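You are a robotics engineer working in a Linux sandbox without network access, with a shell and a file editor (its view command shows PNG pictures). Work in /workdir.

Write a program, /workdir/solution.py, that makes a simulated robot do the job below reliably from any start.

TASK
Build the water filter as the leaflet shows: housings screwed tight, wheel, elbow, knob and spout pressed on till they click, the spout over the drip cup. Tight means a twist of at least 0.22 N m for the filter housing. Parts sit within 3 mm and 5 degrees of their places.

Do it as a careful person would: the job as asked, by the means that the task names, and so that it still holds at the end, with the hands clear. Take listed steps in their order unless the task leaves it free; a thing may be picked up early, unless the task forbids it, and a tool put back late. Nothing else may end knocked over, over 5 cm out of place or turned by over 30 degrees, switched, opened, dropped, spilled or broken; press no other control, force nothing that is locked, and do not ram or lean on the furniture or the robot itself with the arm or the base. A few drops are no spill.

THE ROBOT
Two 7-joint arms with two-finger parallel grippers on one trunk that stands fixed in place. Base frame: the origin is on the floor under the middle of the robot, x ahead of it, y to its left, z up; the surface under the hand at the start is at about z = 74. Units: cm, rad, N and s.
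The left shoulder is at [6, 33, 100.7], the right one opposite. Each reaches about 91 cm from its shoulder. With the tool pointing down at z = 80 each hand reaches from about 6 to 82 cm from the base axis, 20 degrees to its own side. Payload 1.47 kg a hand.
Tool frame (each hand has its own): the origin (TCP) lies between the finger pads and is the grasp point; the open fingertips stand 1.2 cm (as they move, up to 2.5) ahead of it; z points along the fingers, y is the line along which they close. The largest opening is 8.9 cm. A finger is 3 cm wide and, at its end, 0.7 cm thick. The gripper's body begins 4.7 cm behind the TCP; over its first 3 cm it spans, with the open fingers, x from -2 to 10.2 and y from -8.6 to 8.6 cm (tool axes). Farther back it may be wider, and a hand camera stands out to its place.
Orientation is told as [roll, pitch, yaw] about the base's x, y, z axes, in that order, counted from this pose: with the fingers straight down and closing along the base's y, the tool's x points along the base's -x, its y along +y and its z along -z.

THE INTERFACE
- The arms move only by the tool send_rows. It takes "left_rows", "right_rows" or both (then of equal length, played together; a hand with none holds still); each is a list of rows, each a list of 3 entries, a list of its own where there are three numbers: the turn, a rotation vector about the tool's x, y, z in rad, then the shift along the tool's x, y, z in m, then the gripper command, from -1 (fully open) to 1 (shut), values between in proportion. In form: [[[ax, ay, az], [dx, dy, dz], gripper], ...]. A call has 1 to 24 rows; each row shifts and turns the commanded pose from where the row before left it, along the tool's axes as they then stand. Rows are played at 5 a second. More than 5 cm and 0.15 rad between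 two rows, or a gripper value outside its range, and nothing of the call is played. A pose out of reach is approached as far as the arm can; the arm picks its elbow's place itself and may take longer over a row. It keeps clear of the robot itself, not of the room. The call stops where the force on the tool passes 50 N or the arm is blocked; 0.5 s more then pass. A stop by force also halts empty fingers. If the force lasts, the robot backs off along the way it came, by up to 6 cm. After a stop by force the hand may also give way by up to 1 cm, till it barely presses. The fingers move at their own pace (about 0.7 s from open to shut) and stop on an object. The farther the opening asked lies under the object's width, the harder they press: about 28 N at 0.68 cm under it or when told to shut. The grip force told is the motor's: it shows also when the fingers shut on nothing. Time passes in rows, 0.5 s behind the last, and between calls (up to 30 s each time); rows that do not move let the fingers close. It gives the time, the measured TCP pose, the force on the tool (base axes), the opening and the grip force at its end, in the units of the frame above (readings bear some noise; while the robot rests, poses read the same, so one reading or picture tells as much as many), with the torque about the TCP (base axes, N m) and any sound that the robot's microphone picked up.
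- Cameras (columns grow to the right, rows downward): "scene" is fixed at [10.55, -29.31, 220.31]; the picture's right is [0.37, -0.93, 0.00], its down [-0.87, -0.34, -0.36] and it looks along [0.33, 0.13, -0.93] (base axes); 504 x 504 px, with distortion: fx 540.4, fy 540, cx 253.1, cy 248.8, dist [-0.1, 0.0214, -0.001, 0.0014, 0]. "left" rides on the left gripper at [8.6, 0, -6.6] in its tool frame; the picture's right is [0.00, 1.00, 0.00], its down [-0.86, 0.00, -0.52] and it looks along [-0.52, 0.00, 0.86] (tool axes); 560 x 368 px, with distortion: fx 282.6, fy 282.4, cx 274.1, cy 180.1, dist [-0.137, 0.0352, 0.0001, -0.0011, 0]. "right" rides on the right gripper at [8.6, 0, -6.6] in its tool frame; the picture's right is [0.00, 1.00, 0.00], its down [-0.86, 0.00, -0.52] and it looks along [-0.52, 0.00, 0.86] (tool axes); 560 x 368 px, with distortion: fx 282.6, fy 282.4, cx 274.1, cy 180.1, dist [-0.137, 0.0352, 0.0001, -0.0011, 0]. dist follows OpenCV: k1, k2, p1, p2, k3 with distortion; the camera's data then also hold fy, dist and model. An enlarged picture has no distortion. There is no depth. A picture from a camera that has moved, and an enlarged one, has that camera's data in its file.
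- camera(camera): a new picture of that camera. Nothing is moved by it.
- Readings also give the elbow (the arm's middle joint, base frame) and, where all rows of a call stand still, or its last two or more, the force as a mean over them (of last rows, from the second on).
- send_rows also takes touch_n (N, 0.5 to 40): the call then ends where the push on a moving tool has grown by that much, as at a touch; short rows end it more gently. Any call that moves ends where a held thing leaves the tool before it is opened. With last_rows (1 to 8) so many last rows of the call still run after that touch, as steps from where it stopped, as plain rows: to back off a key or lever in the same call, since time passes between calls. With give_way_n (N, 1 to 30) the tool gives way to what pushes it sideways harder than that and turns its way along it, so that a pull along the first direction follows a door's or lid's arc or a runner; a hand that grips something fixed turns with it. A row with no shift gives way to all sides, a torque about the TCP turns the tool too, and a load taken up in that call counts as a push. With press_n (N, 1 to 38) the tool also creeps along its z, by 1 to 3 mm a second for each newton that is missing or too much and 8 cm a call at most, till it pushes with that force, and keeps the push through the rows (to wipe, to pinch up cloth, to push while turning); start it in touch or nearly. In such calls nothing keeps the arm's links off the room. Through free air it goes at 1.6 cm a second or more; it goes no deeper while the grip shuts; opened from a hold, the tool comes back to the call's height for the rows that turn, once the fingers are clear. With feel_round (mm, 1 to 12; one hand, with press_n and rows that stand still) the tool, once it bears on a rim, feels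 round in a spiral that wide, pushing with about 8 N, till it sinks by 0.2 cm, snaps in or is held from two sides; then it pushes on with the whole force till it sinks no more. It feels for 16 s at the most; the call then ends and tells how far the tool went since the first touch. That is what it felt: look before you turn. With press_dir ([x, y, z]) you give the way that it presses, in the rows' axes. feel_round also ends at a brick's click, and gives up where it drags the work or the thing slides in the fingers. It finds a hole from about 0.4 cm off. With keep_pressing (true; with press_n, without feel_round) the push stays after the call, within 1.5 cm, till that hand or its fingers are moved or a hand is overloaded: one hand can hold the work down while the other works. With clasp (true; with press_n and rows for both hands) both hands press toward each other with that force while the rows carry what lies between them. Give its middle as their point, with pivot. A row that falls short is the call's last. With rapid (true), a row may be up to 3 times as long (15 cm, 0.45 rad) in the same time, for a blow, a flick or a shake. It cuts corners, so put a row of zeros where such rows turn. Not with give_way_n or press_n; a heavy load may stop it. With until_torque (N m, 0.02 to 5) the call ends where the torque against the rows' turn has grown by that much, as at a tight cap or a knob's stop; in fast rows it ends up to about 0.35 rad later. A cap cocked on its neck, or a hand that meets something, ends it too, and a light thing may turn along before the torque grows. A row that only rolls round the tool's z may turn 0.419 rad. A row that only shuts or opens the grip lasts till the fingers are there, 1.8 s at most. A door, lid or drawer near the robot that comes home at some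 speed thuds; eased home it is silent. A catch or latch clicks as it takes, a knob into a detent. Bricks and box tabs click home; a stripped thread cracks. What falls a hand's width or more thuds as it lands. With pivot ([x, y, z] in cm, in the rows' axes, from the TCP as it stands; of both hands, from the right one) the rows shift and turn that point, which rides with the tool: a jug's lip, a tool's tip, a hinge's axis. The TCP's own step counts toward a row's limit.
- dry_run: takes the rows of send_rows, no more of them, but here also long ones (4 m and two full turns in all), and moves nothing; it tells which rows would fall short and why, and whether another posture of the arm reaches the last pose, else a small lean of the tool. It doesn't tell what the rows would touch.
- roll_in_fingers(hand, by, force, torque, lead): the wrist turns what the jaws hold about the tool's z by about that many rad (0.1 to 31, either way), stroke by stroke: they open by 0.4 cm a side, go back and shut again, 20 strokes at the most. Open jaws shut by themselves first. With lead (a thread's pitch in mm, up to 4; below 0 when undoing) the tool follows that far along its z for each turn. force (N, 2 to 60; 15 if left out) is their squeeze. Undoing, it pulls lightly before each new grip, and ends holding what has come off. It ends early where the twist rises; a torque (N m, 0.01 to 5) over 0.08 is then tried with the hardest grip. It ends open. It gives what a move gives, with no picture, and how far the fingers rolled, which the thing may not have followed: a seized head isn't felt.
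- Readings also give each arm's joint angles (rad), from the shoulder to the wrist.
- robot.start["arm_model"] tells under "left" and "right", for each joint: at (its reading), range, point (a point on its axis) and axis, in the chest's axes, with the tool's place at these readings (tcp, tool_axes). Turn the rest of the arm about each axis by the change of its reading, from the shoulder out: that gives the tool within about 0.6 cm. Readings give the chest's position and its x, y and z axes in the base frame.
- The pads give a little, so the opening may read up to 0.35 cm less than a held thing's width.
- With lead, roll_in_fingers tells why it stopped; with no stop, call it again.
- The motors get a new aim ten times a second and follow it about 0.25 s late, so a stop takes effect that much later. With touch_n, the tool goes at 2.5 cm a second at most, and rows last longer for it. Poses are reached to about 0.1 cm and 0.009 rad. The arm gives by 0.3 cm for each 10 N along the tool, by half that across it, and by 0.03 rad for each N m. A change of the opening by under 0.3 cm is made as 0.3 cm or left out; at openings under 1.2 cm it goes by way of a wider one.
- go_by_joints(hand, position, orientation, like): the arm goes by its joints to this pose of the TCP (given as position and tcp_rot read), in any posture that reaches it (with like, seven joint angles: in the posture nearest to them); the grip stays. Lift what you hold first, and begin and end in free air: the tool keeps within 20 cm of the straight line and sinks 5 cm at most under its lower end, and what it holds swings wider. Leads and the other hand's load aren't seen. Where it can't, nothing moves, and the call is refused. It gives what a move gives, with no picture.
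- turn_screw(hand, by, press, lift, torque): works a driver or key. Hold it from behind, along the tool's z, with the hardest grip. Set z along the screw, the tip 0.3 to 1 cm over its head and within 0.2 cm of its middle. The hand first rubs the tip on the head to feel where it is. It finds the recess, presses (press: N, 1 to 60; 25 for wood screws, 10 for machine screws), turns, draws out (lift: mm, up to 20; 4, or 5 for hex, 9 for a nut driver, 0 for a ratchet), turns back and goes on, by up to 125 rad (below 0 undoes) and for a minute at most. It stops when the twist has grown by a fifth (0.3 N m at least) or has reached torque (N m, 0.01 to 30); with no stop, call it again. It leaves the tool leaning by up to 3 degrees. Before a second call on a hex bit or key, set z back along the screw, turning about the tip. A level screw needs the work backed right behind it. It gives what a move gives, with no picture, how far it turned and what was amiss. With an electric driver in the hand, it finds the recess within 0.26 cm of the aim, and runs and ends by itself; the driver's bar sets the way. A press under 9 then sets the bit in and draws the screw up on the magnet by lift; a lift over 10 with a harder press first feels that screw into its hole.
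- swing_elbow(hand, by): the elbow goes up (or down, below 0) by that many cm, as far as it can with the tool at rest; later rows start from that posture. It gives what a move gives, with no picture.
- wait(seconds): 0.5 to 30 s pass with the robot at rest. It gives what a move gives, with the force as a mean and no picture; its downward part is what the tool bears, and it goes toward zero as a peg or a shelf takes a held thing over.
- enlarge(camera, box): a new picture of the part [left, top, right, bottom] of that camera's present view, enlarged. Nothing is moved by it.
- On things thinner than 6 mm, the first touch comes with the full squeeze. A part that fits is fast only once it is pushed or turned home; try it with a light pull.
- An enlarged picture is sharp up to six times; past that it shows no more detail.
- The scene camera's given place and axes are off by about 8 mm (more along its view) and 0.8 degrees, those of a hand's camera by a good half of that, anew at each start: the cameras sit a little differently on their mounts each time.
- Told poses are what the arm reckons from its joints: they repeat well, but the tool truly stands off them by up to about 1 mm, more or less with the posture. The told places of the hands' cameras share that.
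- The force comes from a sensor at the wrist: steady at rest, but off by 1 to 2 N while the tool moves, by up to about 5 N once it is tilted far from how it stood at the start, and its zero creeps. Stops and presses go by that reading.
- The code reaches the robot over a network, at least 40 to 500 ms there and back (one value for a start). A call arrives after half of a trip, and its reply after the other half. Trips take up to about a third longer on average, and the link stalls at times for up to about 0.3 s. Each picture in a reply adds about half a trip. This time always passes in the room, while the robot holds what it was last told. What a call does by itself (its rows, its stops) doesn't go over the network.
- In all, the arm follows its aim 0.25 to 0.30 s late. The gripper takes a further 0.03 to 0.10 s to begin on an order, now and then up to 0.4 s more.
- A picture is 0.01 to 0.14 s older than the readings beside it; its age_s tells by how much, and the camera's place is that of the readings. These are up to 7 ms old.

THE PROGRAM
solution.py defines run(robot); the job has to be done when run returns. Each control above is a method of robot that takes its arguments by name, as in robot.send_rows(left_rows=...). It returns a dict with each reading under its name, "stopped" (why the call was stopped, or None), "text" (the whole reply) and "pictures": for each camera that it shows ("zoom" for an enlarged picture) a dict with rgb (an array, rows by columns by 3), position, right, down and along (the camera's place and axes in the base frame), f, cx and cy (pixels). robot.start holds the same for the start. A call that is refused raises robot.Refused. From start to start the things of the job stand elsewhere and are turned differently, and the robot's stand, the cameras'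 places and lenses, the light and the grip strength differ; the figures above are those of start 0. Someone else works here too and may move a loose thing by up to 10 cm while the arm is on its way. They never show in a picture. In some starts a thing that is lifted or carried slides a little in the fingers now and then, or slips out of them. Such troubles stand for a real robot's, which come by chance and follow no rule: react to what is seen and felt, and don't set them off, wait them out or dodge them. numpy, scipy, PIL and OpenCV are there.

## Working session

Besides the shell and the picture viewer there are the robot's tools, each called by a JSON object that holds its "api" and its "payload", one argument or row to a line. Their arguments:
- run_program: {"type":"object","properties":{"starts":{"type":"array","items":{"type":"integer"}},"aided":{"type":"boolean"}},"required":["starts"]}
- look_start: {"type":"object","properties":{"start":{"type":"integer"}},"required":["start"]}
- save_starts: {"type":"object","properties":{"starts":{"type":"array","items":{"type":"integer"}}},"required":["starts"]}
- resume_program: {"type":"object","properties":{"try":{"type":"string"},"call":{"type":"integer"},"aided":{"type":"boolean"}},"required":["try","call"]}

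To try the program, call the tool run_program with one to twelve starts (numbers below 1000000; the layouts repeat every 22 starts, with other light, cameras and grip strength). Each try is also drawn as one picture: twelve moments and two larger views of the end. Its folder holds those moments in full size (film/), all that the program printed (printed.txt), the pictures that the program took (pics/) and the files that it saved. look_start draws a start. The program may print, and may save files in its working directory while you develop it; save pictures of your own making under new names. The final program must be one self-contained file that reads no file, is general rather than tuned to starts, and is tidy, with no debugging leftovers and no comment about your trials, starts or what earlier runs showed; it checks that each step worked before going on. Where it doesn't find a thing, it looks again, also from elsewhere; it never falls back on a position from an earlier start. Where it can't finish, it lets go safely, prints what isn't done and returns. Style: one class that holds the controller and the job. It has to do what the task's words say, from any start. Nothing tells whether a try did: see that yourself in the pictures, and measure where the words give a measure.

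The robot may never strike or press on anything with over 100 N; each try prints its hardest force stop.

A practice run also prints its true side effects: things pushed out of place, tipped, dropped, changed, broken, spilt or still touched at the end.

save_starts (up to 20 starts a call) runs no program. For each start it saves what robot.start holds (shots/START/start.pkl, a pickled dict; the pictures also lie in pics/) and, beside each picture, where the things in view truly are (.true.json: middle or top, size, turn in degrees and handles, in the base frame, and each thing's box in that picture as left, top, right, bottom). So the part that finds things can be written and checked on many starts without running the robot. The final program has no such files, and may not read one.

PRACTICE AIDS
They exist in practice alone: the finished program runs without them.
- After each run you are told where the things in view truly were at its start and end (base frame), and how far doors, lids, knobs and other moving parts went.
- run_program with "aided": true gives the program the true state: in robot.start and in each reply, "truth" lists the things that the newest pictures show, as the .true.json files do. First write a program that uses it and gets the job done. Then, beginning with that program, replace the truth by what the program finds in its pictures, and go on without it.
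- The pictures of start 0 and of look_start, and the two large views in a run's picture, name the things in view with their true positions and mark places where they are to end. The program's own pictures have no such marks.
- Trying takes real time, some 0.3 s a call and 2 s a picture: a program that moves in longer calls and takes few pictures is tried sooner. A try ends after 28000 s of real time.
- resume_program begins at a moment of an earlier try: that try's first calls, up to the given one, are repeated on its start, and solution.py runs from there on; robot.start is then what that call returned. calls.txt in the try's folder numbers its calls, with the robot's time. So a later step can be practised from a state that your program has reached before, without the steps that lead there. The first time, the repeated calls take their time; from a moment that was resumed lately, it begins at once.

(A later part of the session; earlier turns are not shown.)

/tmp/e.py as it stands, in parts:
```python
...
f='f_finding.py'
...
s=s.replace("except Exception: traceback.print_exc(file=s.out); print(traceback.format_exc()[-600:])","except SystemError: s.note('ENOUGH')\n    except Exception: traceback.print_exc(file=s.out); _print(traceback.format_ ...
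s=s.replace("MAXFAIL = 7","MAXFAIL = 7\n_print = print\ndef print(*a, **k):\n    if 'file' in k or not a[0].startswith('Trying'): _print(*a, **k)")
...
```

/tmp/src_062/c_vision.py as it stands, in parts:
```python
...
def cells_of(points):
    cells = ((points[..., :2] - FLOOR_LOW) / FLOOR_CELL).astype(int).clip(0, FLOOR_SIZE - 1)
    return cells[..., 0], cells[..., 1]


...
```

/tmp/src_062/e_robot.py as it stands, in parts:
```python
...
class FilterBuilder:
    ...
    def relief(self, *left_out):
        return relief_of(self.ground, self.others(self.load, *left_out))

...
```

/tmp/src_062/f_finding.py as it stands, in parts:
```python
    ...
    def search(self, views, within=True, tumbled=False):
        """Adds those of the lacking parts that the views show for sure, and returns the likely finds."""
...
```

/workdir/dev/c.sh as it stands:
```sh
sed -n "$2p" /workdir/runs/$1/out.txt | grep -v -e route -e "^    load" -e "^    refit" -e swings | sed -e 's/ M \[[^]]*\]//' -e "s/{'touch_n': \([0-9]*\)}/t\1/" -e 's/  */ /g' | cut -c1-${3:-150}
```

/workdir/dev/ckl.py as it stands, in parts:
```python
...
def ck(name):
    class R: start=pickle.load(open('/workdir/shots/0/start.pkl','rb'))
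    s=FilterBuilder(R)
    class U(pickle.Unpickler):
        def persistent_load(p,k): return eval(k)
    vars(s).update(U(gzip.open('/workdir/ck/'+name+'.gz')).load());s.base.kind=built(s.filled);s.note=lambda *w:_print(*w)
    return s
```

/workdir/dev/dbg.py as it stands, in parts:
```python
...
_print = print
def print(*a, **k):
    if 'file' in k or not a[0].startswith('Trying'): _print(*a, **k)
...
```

View /workdir/v/a.png

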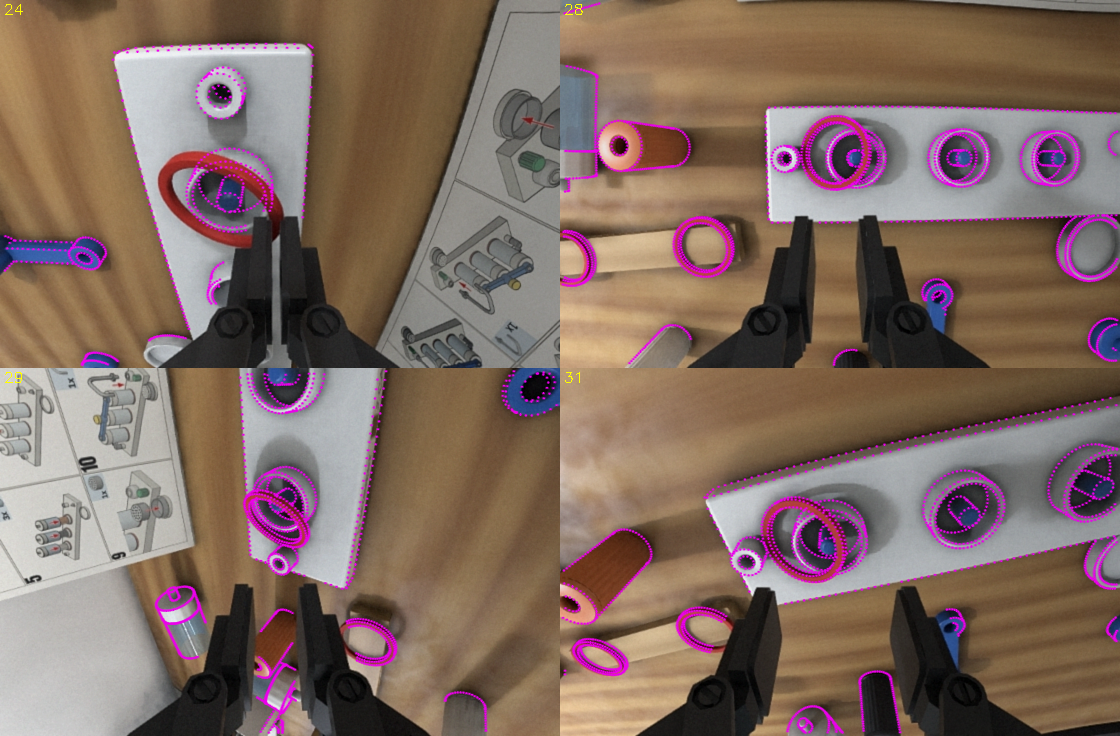

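```bash
cd /workdir; for x in "104 868" "106 387" "110 305" "112 892" "114 976"; do set -- $x; echo "== $1"; sed -n "$(($2-7)),$2p" runs/062_start$1/out.txt | grep -v -e "^    load" -e swings | cut -c1-330; done
```

```text
== 104
    refit cartridge cap [-0.05 -0.12  0.  ] 0.84
431 send r {'touch_n': 12} p [ 45.69 -21.12  81.49] F [ 0.1 -0.3 -0.6] M [0.03 0.01 0.02] g 3.84 0.1 
432 send r {'touch_n': 6} p [ 45.65 -21.1   78.14] F [ 0.5 -0.2 -0.4] M [0.02 0.07 0.  ] g 3.84 0.1 
433 send r  p [ 45.64 -21.11  78.12] F [ 0.  -0.2 -0.3] M [ 0.03 -0.01  0.02] g 1.4 27.7 
434 send r {'touch_n': 15} p [ 45.69 -21.05  85.14] F [-0.1 -0.7 -0.5] M [ 0.09 -0.01  0.01] g 1.4 27.7 
    route right 110
435 go_b r  p [ 53.31 -12.24  89.55] F [0.1 0.2 0.7] M [0.   0.   0.01] g 0.0 20.8 stopped (right hand): the held thing left the tool
    FAILURE the right arm was stopped on its way
== 106
194 send l {'touch_n': 12} p [ 47.57 -18.01  81.22] F [-0.1 -0.1  0.4] M [ 0.   -0.04 -0.01] g 3.84 0.2 
195 send l {'touch_n': 6} p [ 47.61 -18.    77.79] F [-0.3  0.1  0.2] M [-0.02 -0.06  0.  ] g 3.84 0.1 
196 send l  p [ 47.61 -17.99  77.8 ] F [ 0.1 -0.2  0.5] M [ 0.01 -0.01  0.  ] g 1.41 27.8 
197 send l {'touch_n': 15} p [ 47.59 -17.96  84.8 ] F [-0.2  0.1  0. ] M [-0.03 -0.04  0.  ] g 1.41 28.1 
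    route left 224
198 go_b l  p [ 40.91   3.42 108.69] F [ 0.1 -0.3  0.2] M [ 0.03 -0.01 -0.01] g 1.41 28.0 
199 go_b l  p [ 50.66  -0.55 104.87] F [-0.2  0.1 -0.7] M [-0.05 -0.05  0.  ] g 0.0 20.5 heard: thud stopped (left hand): the held thing left the tool heard: thud
    FAILURE the left arm was stopped on its way
== 110
    refit sealing ring [-0.08  0.04  0.  ] 0.85
169 send r {'touch_n': 12} p [47.76 -9.44 80.  ] F [ 1.3 -0.3  0.5] M [0.04 0.21 0.01] g 3.45 0.2 
170 send r {'touch_n': 6} p [47.75 -9.38 76.66] F [ 1.1 -0.3  0.4] M [0.04 0.17 0.01] g 3.45 0.1 
171 send r  p [47.75 -9.38 76.66] F [ 1.2 -0.3  0.4] M [0.04 0.17 0.01] g 0.97 27.9 
172 send r {'touch_n': 15} p [47.78 -9.38 83.59] F [ 1.  -0.3  0.4] M [0.05 0.16 0.  ] g 0.97 28.1 
    route right 78
173 go_b r  p [ 58.14 -12.02  84.38] F [ 0.8 -1.   0.6] M [0.08 0.12 0.  ] g 0.0 23.0 stopped (right hand): the held thing left the tool
    FAILURE the right arm was stopped on its way
== 112
469 send r {'touch_n': 12} p [ 79.16 -39.53  80.54] F [ 0.3 -0.8  1. ] M [0.15 0.05 0.  ] g 5.68 0.2 
470 send r {'touch_n': 6} p [ 79.13 -39.41  77.1 ] F [ 0.5 -0.4  1. ] M [ 0.09  0.09 -0.03] g 5.68 0.0 
471 send r  p [ 79.16 -39.46  77.13] F [ 0.7 -0.3  0.9] M [ 0.06  0.11 -0.05] g 4.36 27.8 
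472 send r {'touch_n': 15} p [ 79.13 -39.42  84.16] F [ 0.3 -0.4  0.9] M [ 0.09  0.06 -0.02] g 4.36 27.7 
    route right 116
473 go_b r  p [ 80.88 -37.75 106.28] F [ 0.3 -0.1  0.8] M [ 0.03  0.1  -0.02] g 4.36 27.5 
474 go_b r  p [ 72.03 -16.02  97.23] F [-1.6  5.5 -2.4] M [-0.42 -0.18 -0.1 ] g 0.0 20.5 heard: thud stopped (right hand): the held thing left the tool heard: thud
    FAILURE the right arm was stopped on its way
== 114
    route left 130
503 go_b l  p [ 72.49  34.27 116.62] F [ 2.6 -0.7 -0.5] M [0.11 0.31 0.17] g 3.33 28.6 
REFUSED go_by_joints go_by_joints was refused (it found no way there; nothing moved)
    by rows 2 [ 0.09  0.32  0.01  1.27 -0.45  1.11 -2.77] [0.23 0.64 0.   1.49 0.31 0.96 1.64] [67.07 13.46 85.48] [ 0.   -0.26 -1.56]
REFUSED go_by_joints go_by_joints was refused (it found no way there; nothing moved)
    by rows 1 [ 0.09  0.32  0.01  1.27 -0.45  1.11 -2.77] [ 0.16  0.48  0.01  1.38 -0.07  1.04 -0.56] [71.79 22.99 99.61] [-0.18  0.17  2.37]
504 go_b l  p [ 72.82  29.85 109.65] F [1.8 0.  0. ] M [0.04 0.27 0.03] g 0.0 22.2 heard: thud stopped (left hand): the held thing left the tool heard: thud
    FAILURE the left arm was stopped on its way
```

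```bash
cd /workdir; sed -n 1,195p src/d_planning.py
```

```text
# ---------------------------------------------------------------- arms

LEVERS = np.array([60, 60, 45, 45, 25, 25, 12])
BALL_POINTS = np.array([-Z, *(turn(Z * (around + lean)) @ turn(Y * lean) @ -Z for lean in (0.45, 0.9, 1.57) for around in EIGHTHS)])


def arm_of(start, hand):
    """An arm's joints as twists in the base frame, and balls that cover its links."""
    model = start["arm_model"][hand]
    chest = pose(start["chest position"], np.transpose(start["chest axes"]))
    points, axes = carry(chest, model["point"]), unit(np.array(model["axis"]) @ chest[:3, :3].T)
    twists = np.zeros((7, 4, 4))
    twists[:, :3, :3], twists[:, :3, 3] = np.cross(np.eye(3), axes[:, None]), np.cross(points, axes)
    tool = chest @ pose(model["tcp"], Rotation.from_matrix(np.transpose(model["tool_axes"])).as_matrix())
    side = 1 if hand == "left" else -1
    shoulder, elbow, wrist, flange = points[[1, 3, 5, 6]]
    fore, out = axes[4] * np.sign(axes[4] @ (wrist - elbow)), side * axes
    runs = [(2, (shoulder + points[2]) / 2, points[2], 6.0, 3), (3, elbow, elbow + 7.5 * out[3], 5.2, 2),
            (3, elbow + 7 * out[3], wrist - 20 * fore, 5.2, 3), (3, wrist - 16 * fore, wrist - 13 * fore, 5.0, 2),
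            (4, wrist - 13 * fore + 2 * out[5], wrist + 6 * out[5], 4.5, 4), (5, wrist, wrist + 3 * out[5], 4.8, 2),
            (5, flange - 11 * tool[:3, 2], flange, 4.6, 3)]
    link, middle, radius = (np.array(column) for column in zip(*(
        (link, middle, radius) for link, a, b, radius, count in runs for middle in np.linspace(a, b, count))))
    return SimpleNamespace(side=side, shoulder=shoulder, rest=np.array(model["at"]), twists=twists, tool=tool,
                           limits=np.transpose(model["range"]) + [[0.1], [-0.1]], points=points, axes=axes,
                           link=link, middle=middle, radius=radius)


def link_motions(arm, joints):
    """How each link has moved from the arm's rest, for a list of postures."""
    change = (np.atleast_2d(joints) - arm.rest)[..., None, None]
    motions = np.eye(4) + np.sin(change) * arm.twists + (1 - np.cos(change)) * (arm.twists @ arm.twists)
    for index in range(1, 7):
        motions[:, index] = motions[:, index - 1] @ motions[:, index]
    return motions


def tools_at(arm, joints):
    return link_motions(arm, joints)[:, 6] @ arm.tool


def arm_points(arm, joints):
    motions = link_motions(arm, joints)[:, arm.link]
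    middles = (motions[..., :3, :3] @ arm.middle[..., None])[..., 0] + motions[..., :3, 3]
    return (middles[:, :, None] + arm.radius[:, None, None] * BALL_POINTS).reshape(len(middles), -1, 3)


def solve_joints(arm, tools, joints, swivel=None, rounds=12):
    """Postures near the given ones that reach the tool poses, and whether they do.

    With swivel, the third joint is drawn to that angle and the last one may wrap round.
    """
    joints = np.array(np.broadcast_to(joints, (len(tools), 7)))
    low, high = arm.limits.copy()
    if swivel is not None:
        low[6], high[6] = -np.inf, np.inf
    for count in range(rounds):
        motions = link_motions(arm, joints)
        reached = motions[:, 6] @ arm.tool
        axes = (motions[..., :3, :3] @ arm.axes[..., None])[..., 0]
        points = (motions[..., :3, :3] @ arm.points[..., None])[..., 0] + motions[..., :3, 3]
        jacobian = np.concatenate([np.cross(axes, reached[:, None, :3, 3] - points) / 30, axes], -1)
        twist = Rotation.from_matrix(tools[:, :3, :3] @ reached[:, :3, :3].swapaxes(1, 2)).as_rotvec()
        error = np.c_[(tools[:, :3, 3] - reached[:, :3, 3]) / 30, twist]
        step = np.zeros_like(joints)
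        if swivel is not None and count < rounds - 5:
            step[:, 2] = swivel - joints[:, 2]
        wanted = error[..., None] - jacobian.swapaxes(1, 2) @ step[..., None]
        step += (jacobian @ np.linalg.solve(jacobian.swapaxes(1, 2) @ jacobian + 1e-3 * np.eye(6), wanted))[..., 0]
        joints = (joints + step / np.abs(step / 0.5).max(1, keepdims=True).clip(1)).clip(low, high)
    joints[:, 6] = (joints[:, 6] + np.pi) % (2 * np.pi) - np.pi
    return joints, (np.linalg.norm(error, axis=1) < 0.003) & (np.abs(joints[:, 6]) <= arm.limits[1, 6] + 1e-6)


def first_guess(arm, tools):
    """Rough postures with the elbow up, from which the tool poses can be solved."""
    away = tools[:, :3, 3] - 22 * tools[:, :3, 2] - arm.shoulder
    stretch = np.linalg.norm(away, axis=1) / 70
    joints = np.zeros((len(tools), 7))
    joints[:, 0] = -arm.side * np.arctan2(away[:, 1], away[:, 0])
    joints[:, 1], joints[:, 3], joints[:, 5] = 1.6 * stretch - 0.8, 3.2 - 2.2 * stretch, 1.2
    relative = tools_at(arm, joints)[:, :3, :3].swapaxes(1, 2) @ tools[:, :3, :3]
    sense = np.sign(arm.axes[6] @ arm.tool[:3, 2])
    joints[:, 6] = sense * np.arctan2(relative[:, 1, 0] - relative[:, 0, 1], relative[:, 0, 0] + relative[:, 1, 1])
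    return joints


# ---------------------------------------------------------------- room to move

MARGINS = np.array([0.15, 0.5, 1.0, 2.0])
BLOCKED = 1000.0


def relief_of(ground, things):
    """The height of all that stands on each cell of the table, widened by each of the margins."""
    heights = ground.copy()
    for thing in things:
        points = carry(thing.frame, thing.kind.shape.skin)
        np.maximum.at(heights, cells_of(points), points[:, 2].astype(np.float32))
    sizes = 2 * np.round(MARGINS / FLOOR_CELL - 0.15).astype(int) + 1
    return np.dstack([cv2.dilate(heights, cv2.getStructuringElement(cv2.MORPH_ELLIPSE, (n, n))) for n in sizes])


def crowding(relief, points, costs=(BLOCKED, 3.0, 1.0, 0.3), above=0.05):
    """For each set of points, the cost of the margins that it does not keep."""
    return (relief[cells_of(points)] + above > points[..., 2:]).any(-2) @ np.array(costs)


def trespass(arm, points):
    """For each set of points, whether it reaches to where the other arm is parked."""
    return ((points[..., 0] < 44.5) & (arm.side * points[..., 1] < -22) & (points[..., 2] > 94)).any(-1)


def postures_for(arm, relief, tools, nearby=()):
    """The best posture for each tool pose, and its cost.

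    nearby holds lists of poses which the arm must also reach from there, by rows.
    """
    swivels = np.array([0.0, -0.6, 0.6])
    count = len(tools)
    tools, swivel = np.tile(tools, (len(swivels), 1, 1)), np.repeat(swivels, count)
    joints, reached = solve_joints(arm, tools, first_guess(arm, tools), swivel, 18)
    costs = np.where(reached, 0.4 * np.abs(swivel), BLOCKED)
    for others in (None, *nearby):
        live = np.flatnonzero(costs < BLOCKED)
        if not len(live):
            break
        there = joints[live]
        if others is not None:
            there, reached = solve_joints(arm, others[live % count], there, rounds=6)
            costs[live] += BLOCKED * (~reached | (np.abs(there - joints[live]).max(1) > 0.9))
        strain = 4 * (np.abs(there[:, 3] - 1.7) - 0.95).clip(0) + 2 * (np.abs(there[:, 6]) - 2.6).clip(0)
        links = arm_points(arm, there)
        strain += crowding(relief, links, (BLOCKED, BLOCKED, 6, 2), 1.0) + 20 * trespass(arm, links)
        costs[live] += strain / (1 + len(nearby))
    best = costs.reshape(-1, count).argmin(0) * count + np.arange(count)
    return joints[best], np.where(costs[best] < BLOCKED / 4, costs[best], BLOCKED)


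def reach_along(arm, relief, joints, tools, gap):
    """Through how many of a close row of tool poses the arm can go from a posture, and leave upward."""
    for count, tool in enumerate(tools):
        joints, reached = solve_joints(arm, np.array([tool, raised(tool, HOVER)]), joints, rounds=6)
        if (not reached.all() or crowding(relief, arm_points(arm, joints), (1, 1, 1, 0), 1.0).any()
                or crowding(relief, carry(tool, hand_points(gap)), (1, 1, 0, 0))):
            return count
    return len(tools)


def parked(joints):
    """A folded posture in front of the arm's own shoulder."""
    return np.array([-0.1, -0.8, 0.0, 2.55, 0.0, 1.4, np.clip(joints[6], -2.6, 2.6)])


def ways_out(arm, joints):
    """Postures through which a move can leave or reach this one: higher, nearer the shoulder, or with the elbow upright."""
    tool, home = tools_at(arm, [joints, parked(joints)])
    inward = (home - tool)[:3, 3] * [1, 1, 0]
    tools = np.array([shifted(tool, Z * up + inward * share)
                      for up, share in ((6, 0), (14, 0), (6, 0.15), (14, 0.15), (22, 0.15), (14, 0.4), (24, 0.4))])
    postures, reached = solve_joints(arm, tools, joints, rounds=8)
    unswivelled = [joints * (1, 1, 0, 1, 1, 1, 1) - (0, lift, 0, 0, 0, 0, 0) for lift in (0.3, 0.6)]
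    return [joints, *postures[reached], *unswivelled, parked(joints)]


def effort(first, second):
    return np.linalg.norm((second - first) * LEVERS, axis=-1)


def best_route(arm, relief, start, goal, carried):
    """The clearest and shortest list of postures from start to goal, after its cost."""
    @cache
    def cost_of(first, second):
        first, second = np.array(first), np.array(second)
        length = effort(first, second)
        steps = np.linspace(first, second, int(length / 2.5) + 2)[1:]
        hand, links = spread(tools_at(arm, steps), carried), arm_points(arm, steps)
        costs = crowding(relief, hand, (BLOCKED, 60, 25, 10), 1.5) + crowding(relief, links, (BLOCKED, 200, 25, 5), 2.0)
        return (length > 0) * (length + 8 + costs.sum() + 60 * trespass(arm, np.hstack([hand, links])).sum())

    routes = [(start, a, b, goal) for a in ways_out(arm, start) for b in ways_out(arm, goal)]
    best = np.inf, None
    for length, index in sorted((effort(np.array(r[:-1]), np.array(r[1:])).sum(), i) for i, r in enumerate(routes)):
        if length > best[0]:
            break
        route = routes[index]
        cost = sum(cost_of(tuple(a), tuple(b)) for a, b in zip(route, route[1:]))
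        if cost < best[0]:
            best = cost, route
    return best


# ---------------------------------------------------------------- choosing grasps
```

```bash
cd /workdir; sh dev/c.sh 062_start112 850,1115 170 | grep -v -e " pic " -e go_b -e SEATS; grep " pic " runs/062_start112/out.txt | sed -n '112,150p' | awk '{printf "%s:%s ", $1, $3}'
```

```text
 FALLEN elbow [ 79.21 -39.29 74.9 ] tilt 90.0 0.68 flat True reach 3
 TRUE
 PARK 10.8 9
 TAKE spout right cost 2.2 lean 0 w 1.2 [ 71.52 -42.32 74.6 ]
454 send r p [ 78.32 -39.29 87.03] F [ 0.1 -0.3 0.7] g 3.56 0.1 
458 send r t12 p [ 71.36 -38.08 92.08] F [ 0.1 -0.5 1. ] g 3.56 0.1 
459 send r t6 p [ 71.35 -38.12 88.61] F [ 0.2 -0.4 0.6] g 3.56 0.1 
460 send r p [ 71.33 -38.13 88.59] F [ 0.1 -0.2 0.7] g 1.16 27.6 
461 send r t12 p [ 67.55 -40.44 88.61] F [ 0.6 -0.4 0.7] g 1.16 28.3 
462 send r p [ 67.55 -40.44 88.61] F [ 0.1 -0.2 0.7] g 3.56 0.0 
463 send r t6 p [ 67.48 -40.53 95.61] F [ 0.3 -0.5 0.4] g 3.56 0.1 
 PLUCK elbow 9.3
 TAKE elbow right cost 9.3 lean 30 w 4.4 [ 77.7 -41.03 74.89]
465 send r p [ 67.48 -40.53 95.6 ] F [ 0.3 -0.2 0.5] g 5.68 0.1 
469 send r t12 p [ 79.16 -39.53 80.54] F [ 0.3 -0.8 1. ] g 5.68 0.2 
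470 send r t6 p [ 79.13 -39.41 77.1 ] F [ 0.5 -0.4 1. ] g 5.68 0.0 
471 send r p [ 79.16 -39.46 77.13] F [ 0.7 -0.3 0.9] g 4.36 27.8 
472 send r t15 p [ 79.13 -39.42 84.16] F [ 0.3 -0.4 0.9] g 4.36 27.7 
 FAILURE the right arm was stopped on its way
475 send r p [ 71.87 -15.38 97.46] F [ 0.3 -0.4 0.8] g 5.2 0.0 
476 send r t15 p [ 71.05 -17.73 104.58] F [ 0.2 -0.2 0.8] g 5.2 0.0 
 FALLEN elbow [ 67.53 -16.27 77.93] tilt 85.0 0.25 flat False reach 14
 TRUE
 found elbow (100.5 -45.3 74.9) up 0.0 s 0.37 (92.5 -44.9 74.9) up 0.0 s 0.33
 ROUTE right 1328
 FALLEN elbow [ 99.16 -46.62 76.31] tilt 49.0 0.39 flat False reach 3
 TRUE
 FALLEN elbow [ 91.33 -49.24 77.9 ] tilt 35.0 0.55 flat False reach 3
 TRUE
 FAILURE no hand can get at the elbow
496 send r t15 p [ 87.13 -41.12 90.69] F [ 0.1 -0.2 0.9] g 5.2 0.2 
 FALLEN elbow [ 91.22 -49.84 75.51] tilt 157.0 0.34 flat False reach 3
 TRUE
 FALLEN elbow [ 95.12 -48.78 77.09] tilt 32.0 0.39 flat False reach 14
 TRUE
 found elbow
 FALLEN elbow [ 92.65 -50.04 76.1 ] tilt 146.0 0.37 flat False reach 3
 TRUE
 found elbow
 FALLEN elbow [ 90.65 -49.79 75.68] tilt 54.0 0.44 flat False reach 3
 TRUE
 FALLEN elbow [78.16 3.5 76.33] tilt 51.0 0.38 flat False reach 14
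 TRUE
 found elbow (90.7 -31.4 74.9) up 0.0 s 0.53 (81.0 3.5 74.9) up 0.0 s 0.29
 FALLEN elbow [ 88.94 -25.37 74.79] tilt 98.0 0.27 flat False reach 3
 TRUE
 FALLEN elbow [ 88.73 -48.08 77.42] tilt 38.0 0.49 flat False reach 3
 TRUE
 FALLEN elbow [78.38 2.98 75.28] tilt 177.0 0.63 flat False reach 3
 TRUE
 FAILURE no hand can get at the elbow
580 send r t15 p [73.45 -8.21 90.17] F [ 0.1 -0.7 0.1] g 5.2 0.0 
 FALLEN elbow [78.4 2.88 75.21] tilt 178.0 0.54 flat False reach 3
 TRUE
 FAILURE no hand can get at the elbow
595 send l t15 p [ 62.26 0.26 101.34] F [1.3 0. 0.4] g 5.04 0.1 
502:111 504:112 506:113 508:114 510:115 512:116 514:117 516:118 518:119 522:120 524:121 526:122 528:123 531:124 535:125 538:126 540:127 543:128 547:129 549:130 552:131 554:132 557:133 559:134 563:135 565:136 572:137 579:138 586:139 588:140 590:141 592:142 594:143 597:144 599:145 602:146 604:147 606:148 609:149 
```

```bash
cd /workdir; sh dev/c.sh 062_start114 810,1140 170 | grep -v -e go_b -e SEATS | awk '/ pic /{printf "[%s]", $3; next} {print}'
```

```text
 PLACED knob [15.96 -2.79 3.04] tilt 0.4 yaw -120.0 0.7
 SEATED knob
416 send r p [ 31.01 -35.52 101.68] F [ 0.6 0.2 -0.5] g 7.88 0.1 
 CHECKPOINT knob call 416 t 936.4 /workdir/ck/63_-19_86_31_-36_102_936.gz
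 PARK 10.7 9
 TAKE spout right cost 2.2 lean 0 w 1.2 [ 71.46 -42.4 74.6 ]
417 send r p [ 31.01 -35.52 101.68] F [ 0.7 0.2 -0.5] g 3.59 0.0 
[92]425 send r t12 p [ 71.37 -38.1 91.98] F [ 0.5 0.2 -0.7] g 3.59 0.1 
426 send r t6 p [ 71.38 -37.99 88.62] F [ 0.7 0.3 -0.4] g 3.59 0.0 
427 send r p [ 71.41 -37.96 88.66] F [ 0.9 0.6 -0.4] g 1.17 28.0 
428 send r t12 p [ 67.56 -40.4 88.7 ] F [ 0.7 0.6 -0.7] g 1.17 28.4 
429 send r p [ 67.57 -40.4 88.7 ] F [ 0.5 0.4 -0.7] g 3.56 0.0 
430 send r t6 p [ 67.56 -40.36 95.66] F [ 0.4 0.5 -0.5] g 3.56 0.0 
[93] STAGE elbow 18.8 [46.23 -0.61 75.14]
 TAKE elbow right cost 8.3 lean 0 w 3.3 [ 78.28 -36.2 74.89]
432 send r p [ 67.57 -40.37 95.66] F [ 0.5 0.6 -0.6] g 5.67 0.0 
[94]436 send r t12 p [ 76.47 -35.17 80.02] F [ 0.5 0.4 -0.7] g 5.67 0.0 
437 send r t6 p [ 76.47 -35.2 76.59] F [ 0.4 0.5 -0.5] g 5.67 0.0 
438 send r p [ 76.48 -35.2 76.6 ] F [ 0.5 0.6 -0.4] g 3.33 28.0 
439 send r t15 p [ 76.49 -35.16 83.64] F [ 0.4 0.3 -0.6] g 3.33 28.0 
[95]443 send r t8 p [44.26 0.12 79.7 ] F [ 0.4 0.5 -0.9] g 0.0 22.5 stopped in row 1 (right hand): the held thing left the tool
 FAILURE something is in the way of the elbow
444 send r p [44.23 0.14 79.69] F [ 0.4 0.5 -0.8] g 4.11 0.1 
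445 send r t15 p [44.22 0.15 86.75] F [ 0.4 0.5 -0.8] g 4.16 0.0 
[96][97][98] FALLEN elbow [38.92 0.82 74.99] tilt 92.0 0.45 flat False reach 14
 TRUE
 found elbow (36.7 0.1 74.9) up 0.0 s 0.44
[99][100] FALLEN elbow [38.89 0.8 75.07] tilt 92.0 0.58 flat False reach 3
 TRUE
 TAKE elbow left cost 11.9 lean 15 w 3.3 [36.7 0.05 74.99]
456 send l p [ 31.05 35.41 101.61] F [ 1.2 -0.2 0.2] g 5.67 0.1 
[101]461 send l t12 p [40.04 -0.43 80.85] F [ 1.2 -0.3 0.7] g 5.67 0.0 
462 send l t6 p [40. 0.32 77.38] F [1.1 0. 0.4] g 5.67 0.0 
463 send l p [40. 0.33 77.47] F [ 1.2 -0.1 0.5] g 0.0 22.0 
 FAILURE the fingers did not close on the elbow
464 send l p [40. 0.32 77.47] F [1.2 0. 0.4] g 4.11 0.0 
465 send l t15 p [40.05 -1.49 84.24] F [1.2 0. 0.6] g 4.11 0.1 
[102][103][104] FALLEN elbow [44.25 -4.29 74.9 ] tilt 90.0 0.5 flat True reach 14
 TRUE
 found elbow (42.1 -5.0 74.9) up 0.0 s 0.49
[105][106] FALLEN elbow [44.24 -4.28 74.9 ] tilt 90.0 0.6 flat True reach 3
 TRUE
 TAKE elbow left cost 9.0 lean 0 w 3.3 [42.06 -5.04 74.9 ]
476 send l p [46.57 -6.67 86.59] F [0.8 0.1 0.7] g 5.72 0.1 
[107]479 send l t12 p [44.6 -4.1 80.07] F [ 1.2 -0.2 0.5] g 5.72 0.2 
480 send l t6 p [44.61 -4.14 76.65] F [ 1.1 -0.1 0.4] g 5.72 0.1 
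481 send l p [44.6 -4.13 76.65] F [ 1. -0.1 0.4] g 3.33 27.8 
482 send l t15 p [44.55 -4.11 83.65] F [1.2 0. 0. ] g 3.33 27.6 
[108] off [ 0. -0.04 -4.16]
488 send l t8 p [65.04 0.5 92.39] F [ 3.3 -2. -4.1] g 3.33 27.8 
[109] off [-0.06 -0.05 -1.7 ]
490 send l t8 p [64.94 0.47 92.35] F [ 3.3 -1.9 -3.9] g 3.33 28.1 
491 send l t5 p [65.01 0.43 91.03] F [ 3. -2.4 -3.2] g 3.33 27.8 stopped in row 11 (left hand): TOUCH
 height [0.05 0. 0.34]
492 send l p [65. 0.44 91. ] F [ 3.4 -2.1 -4.1] g 5.77 0.1 
493 send l t6 p [64.98 0.43 98.05] F [ 3.3 -2. -4. ] g 5.77 0.0 
[110] PLACED elbow [-2.52 0.61 14.26] tilt 0.2 yaw 68.3 0.86
 TAKE elbow left cost 2.8 lean 15 w 3.3 [66.47 -0.78 88.26]
495 send l p [64.99 0.43 98.06] F [ 3.4 -2.1 -4.1] g 5.77 0.1 
[111]499 send l t12 p [66.17 0.25 96.13] F [ 1.5 -0.3 -0.4] g 5.77 0.0 
500 send l t6 p [66.07 0.22 92.62] F [ 1.3 -0.2 -0.3] g 5.77 0.2 
501 send l p [66.07 0.23 92.64] F [ 1.5 -0.1 -0.2] g 3.33 27.9 
502 send l t15 p [66.01 0.24 99.61] F [ 1.5 -0.3 -0.5] g 3.33 27.6 
 by rows 2 [ 0.09 0.32 0.01 1.27 -0.45 1.11 -2.77] [0.23 0.64 0. 1.49 0.31 0.96 1.64] [67.07 13.46 85.48] [ 0. -0.26 -1.56]
 by rows 1 [ 0.09 0.32 0.01 1.27 -0.45 1.11 -2.77] [ 0.16 0.48 0.01 1.38 -0.07 1.04 -0.56] [71.79 22.99 99.61] [-0.18 0.17 2.37]
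 FAILURE the left arm was stopped on its way
505 send l p [ 72.84 29.75 109.53] F [ 2.3 -0.4 0. ] g 4.11 0.1 
506 send l t15 p [ 71.87 30.48 116.38] F [ 2.1 -0.5 -0.2] g 4.11 0.0 
[112][113][114][115][116] FALLEN elbow [70.07 43.59 82.75] tilt 89.0 0.18 flat False reach 14
 TRUE
 found elbow (91.0 -24.9 74.9) up 0.0 s 0.41 (101.2 -46.7 74.9) up 0.0 s 0.35
[117][118] FALLEN elbow [ 88.61 -26.64 74.89] tilt 90.0 0.03 flat True reach 3
 TRUE
 ROUTE right 1620
[119] ROUTE right 1293
[120] FALLEN elbow [ 99.81 -46.3 75.97] tilt 29.0 0.38 flat False reach 3
 TRUE
[121][122][123][124][125][126][127][128][129] found elbow (83.0 49.7 75.1) up 1.0 s 0.36 (20.9 -44.3 75.1) up 1.0 s 0.31
 ROUTE right 501
[130][131] FALLEN elbow [ 99.66 -46.38 76.32] tilt 31.0 0.41 flat False reach 3
 TRUE
 ROUTE right 5781
[132][133] FALLEN elbow [83.6 50.82 74.9 ] tilt 90.0 0.61 flat True reach 3
 TRUE
 FAILURE no hand can get at the elbow
574 send l t15 p [73.74 50.36 93.8 ] F [ 2.2 -0.8 -1.2] g 4.11 0.0 
[134][135] FALLEN elbow [83.57 50.92 74.9 ] tilt 90.0 0.52 flat True reach 3
 TRUE
[136][137][138][139][140][141][142] FAILURE no hand can get at the elbow
598 send r t15 p [ 76.19 -37.93 93.43] F [ 0.4 0.1 -1. ] g 4.11 0.1 
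```

```bash
cd /workdir/dev; python pv.py 062_start112 "[138,139]" 2; cp ../v/a.png /tmp/a1.png; python pv.py 062_start114 "[132,133]" 2; python -c "
import cv2,numpy as np
cv2.imwrite('/workdir/v/a.png',np.vstack([cv2.imread('/tmp/a1.png'),cv2.imread('/workdir/v/a.png')]))"; grep CHECKPOINT ../runs/062_start112/out.txt | tail -1; sed -n 276,340p ../src/d_planning.py
```

```text
    CHECKPOINT knob call 448 t 1036.1 /workdir/ck/31_35_102_62_-19_86_1036.gz
def next_kit(views, room):
    """The kit to the left as a list of one thing, if its green pegs show; its tall chrome posts hardly do."""
    green = cv2.blur(colour_maps(views, [], room)(6)[list(COLOURS).index("green")], (2, 2))
    pegs = MAP[(green > 70) & (MAP[..., 1] > 30) & (MAP[..., 0] < 66)]
    if not len(pegs):
        return []
    guess = pose((np.median(pegs[:, 0]), pegs[:, 1].min() + 1, TABLE))
    return [thing_at(NEXT_KIT, *settled(views, NEXT_KIT, [guess], 3.0))]


def far_corner(kits):
    """Heights over the table that cover all that stands beyond the kit to the left."""
    corner = kits[0].frame[:2, 3] + (-8, 6) if kits else (46, 44)
    return np.float32(16.5) * (MAP > corner).all(-1)


def ground_of(views, things, room):
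    """The heights of the table and of all on it that is not of the kit."""
    wood, hidden_cells = bare_table(views, things)
    explained = wood | hidden_cells | footprints(things, 1.0) | (cv2.dilate(room, square(2)) > 0)
    unknown = cv2.morphologyEx(np.uint8(~explained), cv2.MORPH_OPEN, square(2.5))
    heights = np.maximum(room, 11 * unknown * (MAP[..., 0] > 34))
    heights[footprints(things, 0.8)] = 0
    rings = [thing.frame[:2, 3] for thing in things if thing.kind is RING and thing.frame[2, 3] > TABLE + 1]
    if len(rings) > 1:
        first, last = max(product(rings, rings), key=lambda pair: np.linalg.norm(pair[0] - pair[1]))
        along, across = np.moveaxis((MAP - (first + last) / 2) @ turn(Z * heading(last - first))[:2, :2], -1, 0)
        heights[(np.abs(along) < np.linalg.norm(last - first) / 2 + 4) & (np.abs(across) < 1.9)] = 1.2
    return TABLE + on_floor(heights)


def on_floor(heights):
    """A map of heights, spread over the finer cells of the floor."""
    return heights[map_cells(FLOOR_LOW + FLOOR_CELL * (np.moveaxis(np.indices(FLOOR_SIZE), 0, -1) + 0.5))]


def free_places(relief, kind, rest, count):
    """For a few spots on the table, the handiest first: the poses there in which a thing leaves room for the fingers."""
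    free = relief[..., 0] < TABLE + 0.1
    free[:cells_of(np.array([TABLE_FRONT, 0]))[0]] = False
    room = FLOOR_CELL * cv2.distanceTransform(np.uint8(free), cv2.DIST_L2, 3)
    frames = turns_of(24) @ shifted(rest, -carry(rest, kind.middle) * (1, 1, 0))
    spots = np.array([(x, y, TABLE) for x in np.arange(34.0, 84) for y in np.arange(-44.0, 44)])
    spare = np.array([room[cells_of(spots[:, None] + points)].min(1) for points in spread(frames, kind.shape.skin[:60])]).T
    costs = np.linalg.norm((spots[:, :2] - (44, 0)) * (1, 0.7), axis=1) / 6 + 1.5 * (5 - spare.max(1)).clip(0)
    costs[spare.max(1) < 1.8] = np.inf
    places = []
    while len(places) < count and costs.min() < np.inf:
        best = costs.argmin()
        roomy = pose(spots[best]) @ frames[spare[best] > min(spare[best].max() - 0.7, 4)]
        rolls = turns_of(2 if kind.symmetry > 2 and not is_round(kind, rest) else 1)
        places.append(np.vstack([roomy @ roll for roll in rolls]))
        costs[np.linalg.norm(spots - spots[best], axis=1) < 6] = np.inf
    return places


def goals_at(base, seat):
    """The poses in which the fingers may leave a part at its seat."""
    return shifted(base.frame @ seat.frames, Z * seat.drop)
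```

View /workdir/v/a.png

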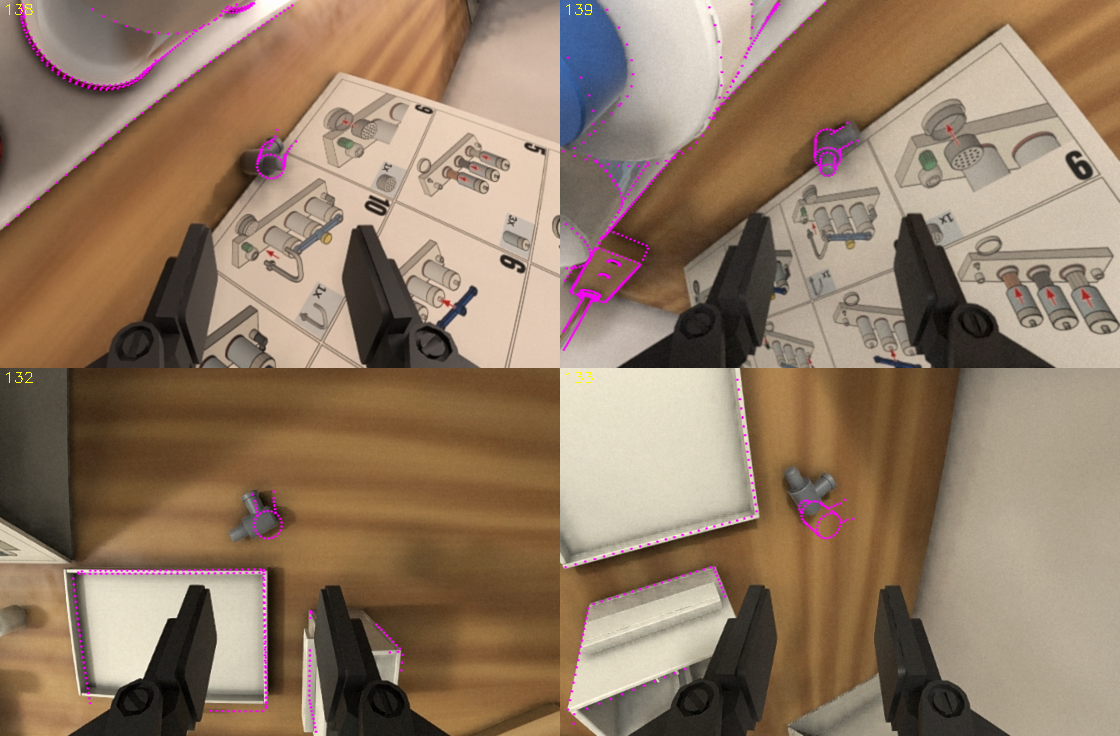

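```bash
cd /workdir; cat > dev/slips.py <<'EOF'
import glob,re,sys
tot=0;n=0
for d in sorted(glob.glob('/workdir/runs/0*')):
    try: L=open(d+'/out.txt').read().split('\n')
    except Exception: continue
    if int(d.split('/')[-1][:3])<int(sys.argv[1]) or any('restored' in l for l in L[:2]): continue
    part=None;ev=[];t=0;takes=0
    for l in L:
        if 'TAKE' in l: part=l.split('TAKE ')[1].split(' cost')[0].rsplit(' ',1)[0].split()[-1];t=0;takes+=1
        elif re.match(r'\d+ (send|go_b)',l): t+=1
        if 'left the tool' in l:
            p=re.search(r'p \[([^\]]*)\]',l).group(1).split()
            ev.append('%s@%.0f(%s)'%(part,float(p[2])-74,l.split()[1][0]))
    ok='built' in open(d+'/printed.txt').read()
    n+=1
    print(d.split('/')[-1], 'OK ' if ok else 'BAD', takes, *ev)
EOF
python dev/slips.py 36; sed -n 323,350p src/c_vision.py
```

```text
036_start45 OK  27
036_start47 OK  28 cartridge@10(s)
036_start51 OK  28
036_start56 OK  32 ring@11(g) cartridge@15(g)
036_start57 OK  27
036_start58 OK  28 cartridge@14(s)
036_start59 OK  27 ring@8(s)
036_start60 OK  30 ring@8(s)
037_start0 BAD 0
038_start62 BAD 3 ring@7(s) ring@11(s)
038_start63 BAD 2
038_start74 BAD 1
038_start77 BAD 2 ring@8(s)
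039_start74 BAD 2 ring@9(s)
039_start77 BAD 3
040_start63 BAD 3
040_start74 BAD 3
040_start77 BAD 3
041_start63 BAD 3
041_start74 BAD 3
041_start77 BAD 1 ring@11(g)
042_start44 BAD 2
042_start46 BAD 3
042_start48 BAD 3 ring@12(g)
042_start49 BAD 3
042_start50 BAD 1 ring@11(g)
042_start52 BAD 2
043_start44 BAD 4
043_start46 BAD 3
043_start49 BAD 5 ring@8(s) ring@9(s)
043_start52 BAD 3
044_start49 BAD 3
044_start53 BAD 3
044_start54 BAD 3
044_start55 BAD 3
045_start88 OK  30 cartridge@14(g) cap@7(s) housing@9(s)
045_start89 BAD 6 ring@9(s) ring@12(g)
045_start90 BAD 11
045_start91 OK  27
045_start92 OK  27
045_start93 OK  27 elbow@18(s)
045_start94 BAD 15
045_start95 BAD 25 ring@6(g) cartridge@13(s) cartridge@10(s) cartridge@22(g) elbow@16(g)
045_start96 OK  25
045_start97 OK  27 cap@16(g) housing@10(s)
046_start100 OK  27
046_start101 OK  27
046_start102 OK  27 ring@8(s)
046_start103 OK  26
046_start89 OK  29 cup@10(g)
046_start90 OK  30 ring@7(s)
046_start94 OK  31 cap@16(g)
046_start95 OK  26
046_start98 BAD 35
046_start99 OK  26
056_start98 BAD 0
057_start103 BAD 0
062_start104 BAD 10 ring@10(s) cap@16(g)
062_start105 OK  29
062_start106 OK  27 ring@7(s) cap@31(g)
062_start107 OK  32
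062_start110 OK  28 ring@10(g)
062_start111 OK  27
062_start112 BAD 21 ring@7(s) elbow@23(g)
062_start113 OK  27
062_start114 BAD 23 elbow@6(s) elbow@36(g)
062_start115 OK  29
        chosen.append(views[worth.argmax()])
        worth *= (np.linalg.norm(unit(sights) - unit(sights[worth.argmax()]), axis=1) / 0.6).clip(0, 1) ** 0.7
    return chosen


def square(size):
    return np.ones((2 * round(size / MAP_CELL / 2) + 1,) * 2, np.uint8)


def bare_table(views, things=()):
    """Which map cells some view shows as wood, and which ones the things hide in all views."""
    wood, framed, seen = np.zeros((3, *MAP_SIZE), bool)
    for view in views:
        pixels, steepness = from_above(view, 0)
        clear = clear_of(view, [(thing.kind.shape, thing.frame) for thing in things])
        shown = (sample(view.clear, pixels) > 0) & (steepness > 0.45)
        wood |= shown & (colours_at(view, pixels)[..., 0] > 70)
        framed, seen = framed | shown, seen | shown & (sample(clear, pixels) > 0)
    return cv2.morphologyEx(np.uint8(wood), cv2.MORPH_OPEN, square(0.8)) > 0, framed & ~seen


def room_of(wood):
    """Heights over the table of the walls and of the leaflets that lean in front of the back wall."""
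    broad = cv2.morphologyEx(np.uint8(wood), cv2.MORPH_OPEN, square(3)) > 0
    x, y = np.moveaxis(MAP, -1, 0)
    right = np.percentile(np.where(broad, y, 0).min(1)[broad.any(1)], 25)
    back = np.percentile(np.where(broad, x, 0).max(0)[broad.any(0)], 85)
    walls = (y < right) | (x > back)
```

```bash
cd /workdir; sed -n 350,362p src/c_vision.py; sed -n 205,244p src/a_geometry.py; cat > dev/t8.py <<'EOF'
from ckl import *
from ckl import _print
s=ck('31_35_102_62_-19_86_1036')
xs=np.arange(60,104,1.0)
for y in (-30,-10,3,20):
    _print(y,(s.relief()[cells_of(np.c_[xs,xs*0+y])][:,0]-74).round().astype(int))
g=np.clip((s.relief()[...,0]-74)*12,0,255).astype(np.uint8)[200:,80:640]
cv2.imwrite('/workdir/v/a.png',cv2.resize(cv2.applyColorMap(g[::-1,::-1].copy(),cv2.COLORMAP_JET),None,fx=1.5,fy=1.5))
EOF
cd dev; python t8.py
```

```text
    walls = (y < right) | (x > back)
    covered = cv2.morphologyEx(np.uint8(~wood & ~walls & (x > back - 24)), cv2.MORPH_OPEN, square(13)) > 0
    depth = np.cumsum(covered, 0) * MAP_CELL
    return np.where(walls, 130, np.where(depth > 0, (1 + 2.5 * depth).clip(None, 30), 0)).astype(np.float32)


def searched(views, kind, frame, shifts, turns):
    """The pose, among these small changes of it, at which the thing's edges are best borne out; and how well."""
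    pivot = carry(frame, kind.middle)
    scores, count = np.zeros((len(turns), len(shifts))) - 0.3 * np.linalg.norm(shifts, axis=1), 20
    for view in views:
        points, pixels, normals = visible_edges(view, kind.shape, frame, kind.shape.half.max() ** 0.5 / 4)
        if len(points) > 8:
        else:
            grid = np.stack(np.meshgrid(x, y, z), -1).reshape(-1, 3)
            points.append(carry(frame, grid[(np.abs(grid) > np.array(half) - 1e-6).any(1)]))
    return np.vstack(points)


def fingertip(gap):
    """How far the fingertips stand ahead of the TCP; they swing on an arc."""
    return np.sqrt(5.5 ** 2 - (gap / 2 - 0.9) ** 2) - 3.0


def fingers(gap):
    """The solids of both fingers and their links, in the tool's frame."""
    tip, pad = fingertip(gap), gap / 2
    return [solid for side in (np.eye(4), yawed((0, 0, 0), np.pi)) for solid in (
        box((-1.55, pad, tip - 1.2), (1.55, pad + 0.7, tip), side),
        box((-1.55, pad, tip - 4.3), (1.55, pad + 1.3, tip - 1.2), side),
        box((-1.3, pad, tip - 5.2), (1.3, pad + 2.0, tip - 4.0), side),
        box((-1.3, pad, tip - 6.4), (1.3, pad + 3.6, tip - 5.2), side),
        box((-0.8, pad, tip - 9.5), (0.8, 5.8 + 0.33 * gap, tip - 6.4), side))]


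FINGER_OUTLINE = np.vstack([np.linspace(*ends, 16) for ends in (  # from the middle of the pad's end
    ((1.1, 0.015, -0.1), (-1.1, 0.015, -0.1)), ((-1.45, 0.02, -0.5), (-1.45, 0.02, -3.2)),
    ((1.5, 0.74, -0.2), (1.5, 0.74, -1.3)), ((1.5, 0.3, -0.15), (1.5, 0.55, -0.15)))])
HAND_BODY = [box((-2.4, -5.3, -8), (2.4, 5.3, -4.7)), box((-3.6, -5.3, -15), (3.6, 5.3, -8)),
             box((-5.7, -2.2, -12.2), (-3, 2.2, -8.2)), box((7.3, -1.5, -10.3), (11.2, 1.5, -6.5)),
             box((3, -0.6, -13), (8, 0.6, -9)), tube(-19, -15, 5.4)]
BODY_POINTS = skin(shape_of(HAND_BODY), 1.3)
LINE_OF_SIGHT = np.linspace((8.6, 0, -6.6), (2, 0, 0.5), 12)


@cache
def hand_shape(gap):
    return shape_of(fingers(gap) + HAND_BODY)


@cache
def hand_points(gap):
    return np.vstack([skin(shape_of(fingers(gap)), 0.7), BODY_POINTS])
-30 [  0   0   0   0   0   0   0   0   0   2   2   2   2   2   2   0   0   0   0   0   0   0   0   0   0   0   0   0   0   0   0   0   0   0   0   0   0   0   0   0 130 130 130 130]
-10 [  0   3   3   3  13  14  14  10  13   3   0   0   0   0   0   0   0   0   0   0   3   6   8  11  13  16  18  21  23  26  28  30  30  30  30  30  30  30  30  30 130 130 130 130]
3 [  0   0   3   3   3   3  14  14   3   3   3   0   0   0   0   0   0   0   0   0   3   6   8  11  13  16  18  21  23  26  28  30  30  30  30  30  30  30  30  30 130 130 130 130]
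20 [  0   0   0   0   0   0   0   0   0   0   0   0   0   0   0   0   0   0   0   0   0   0   0   0   0   0   0   0   0   0   0   0   0   0   0   0   0   0   0   0 130 130 130 130]
```

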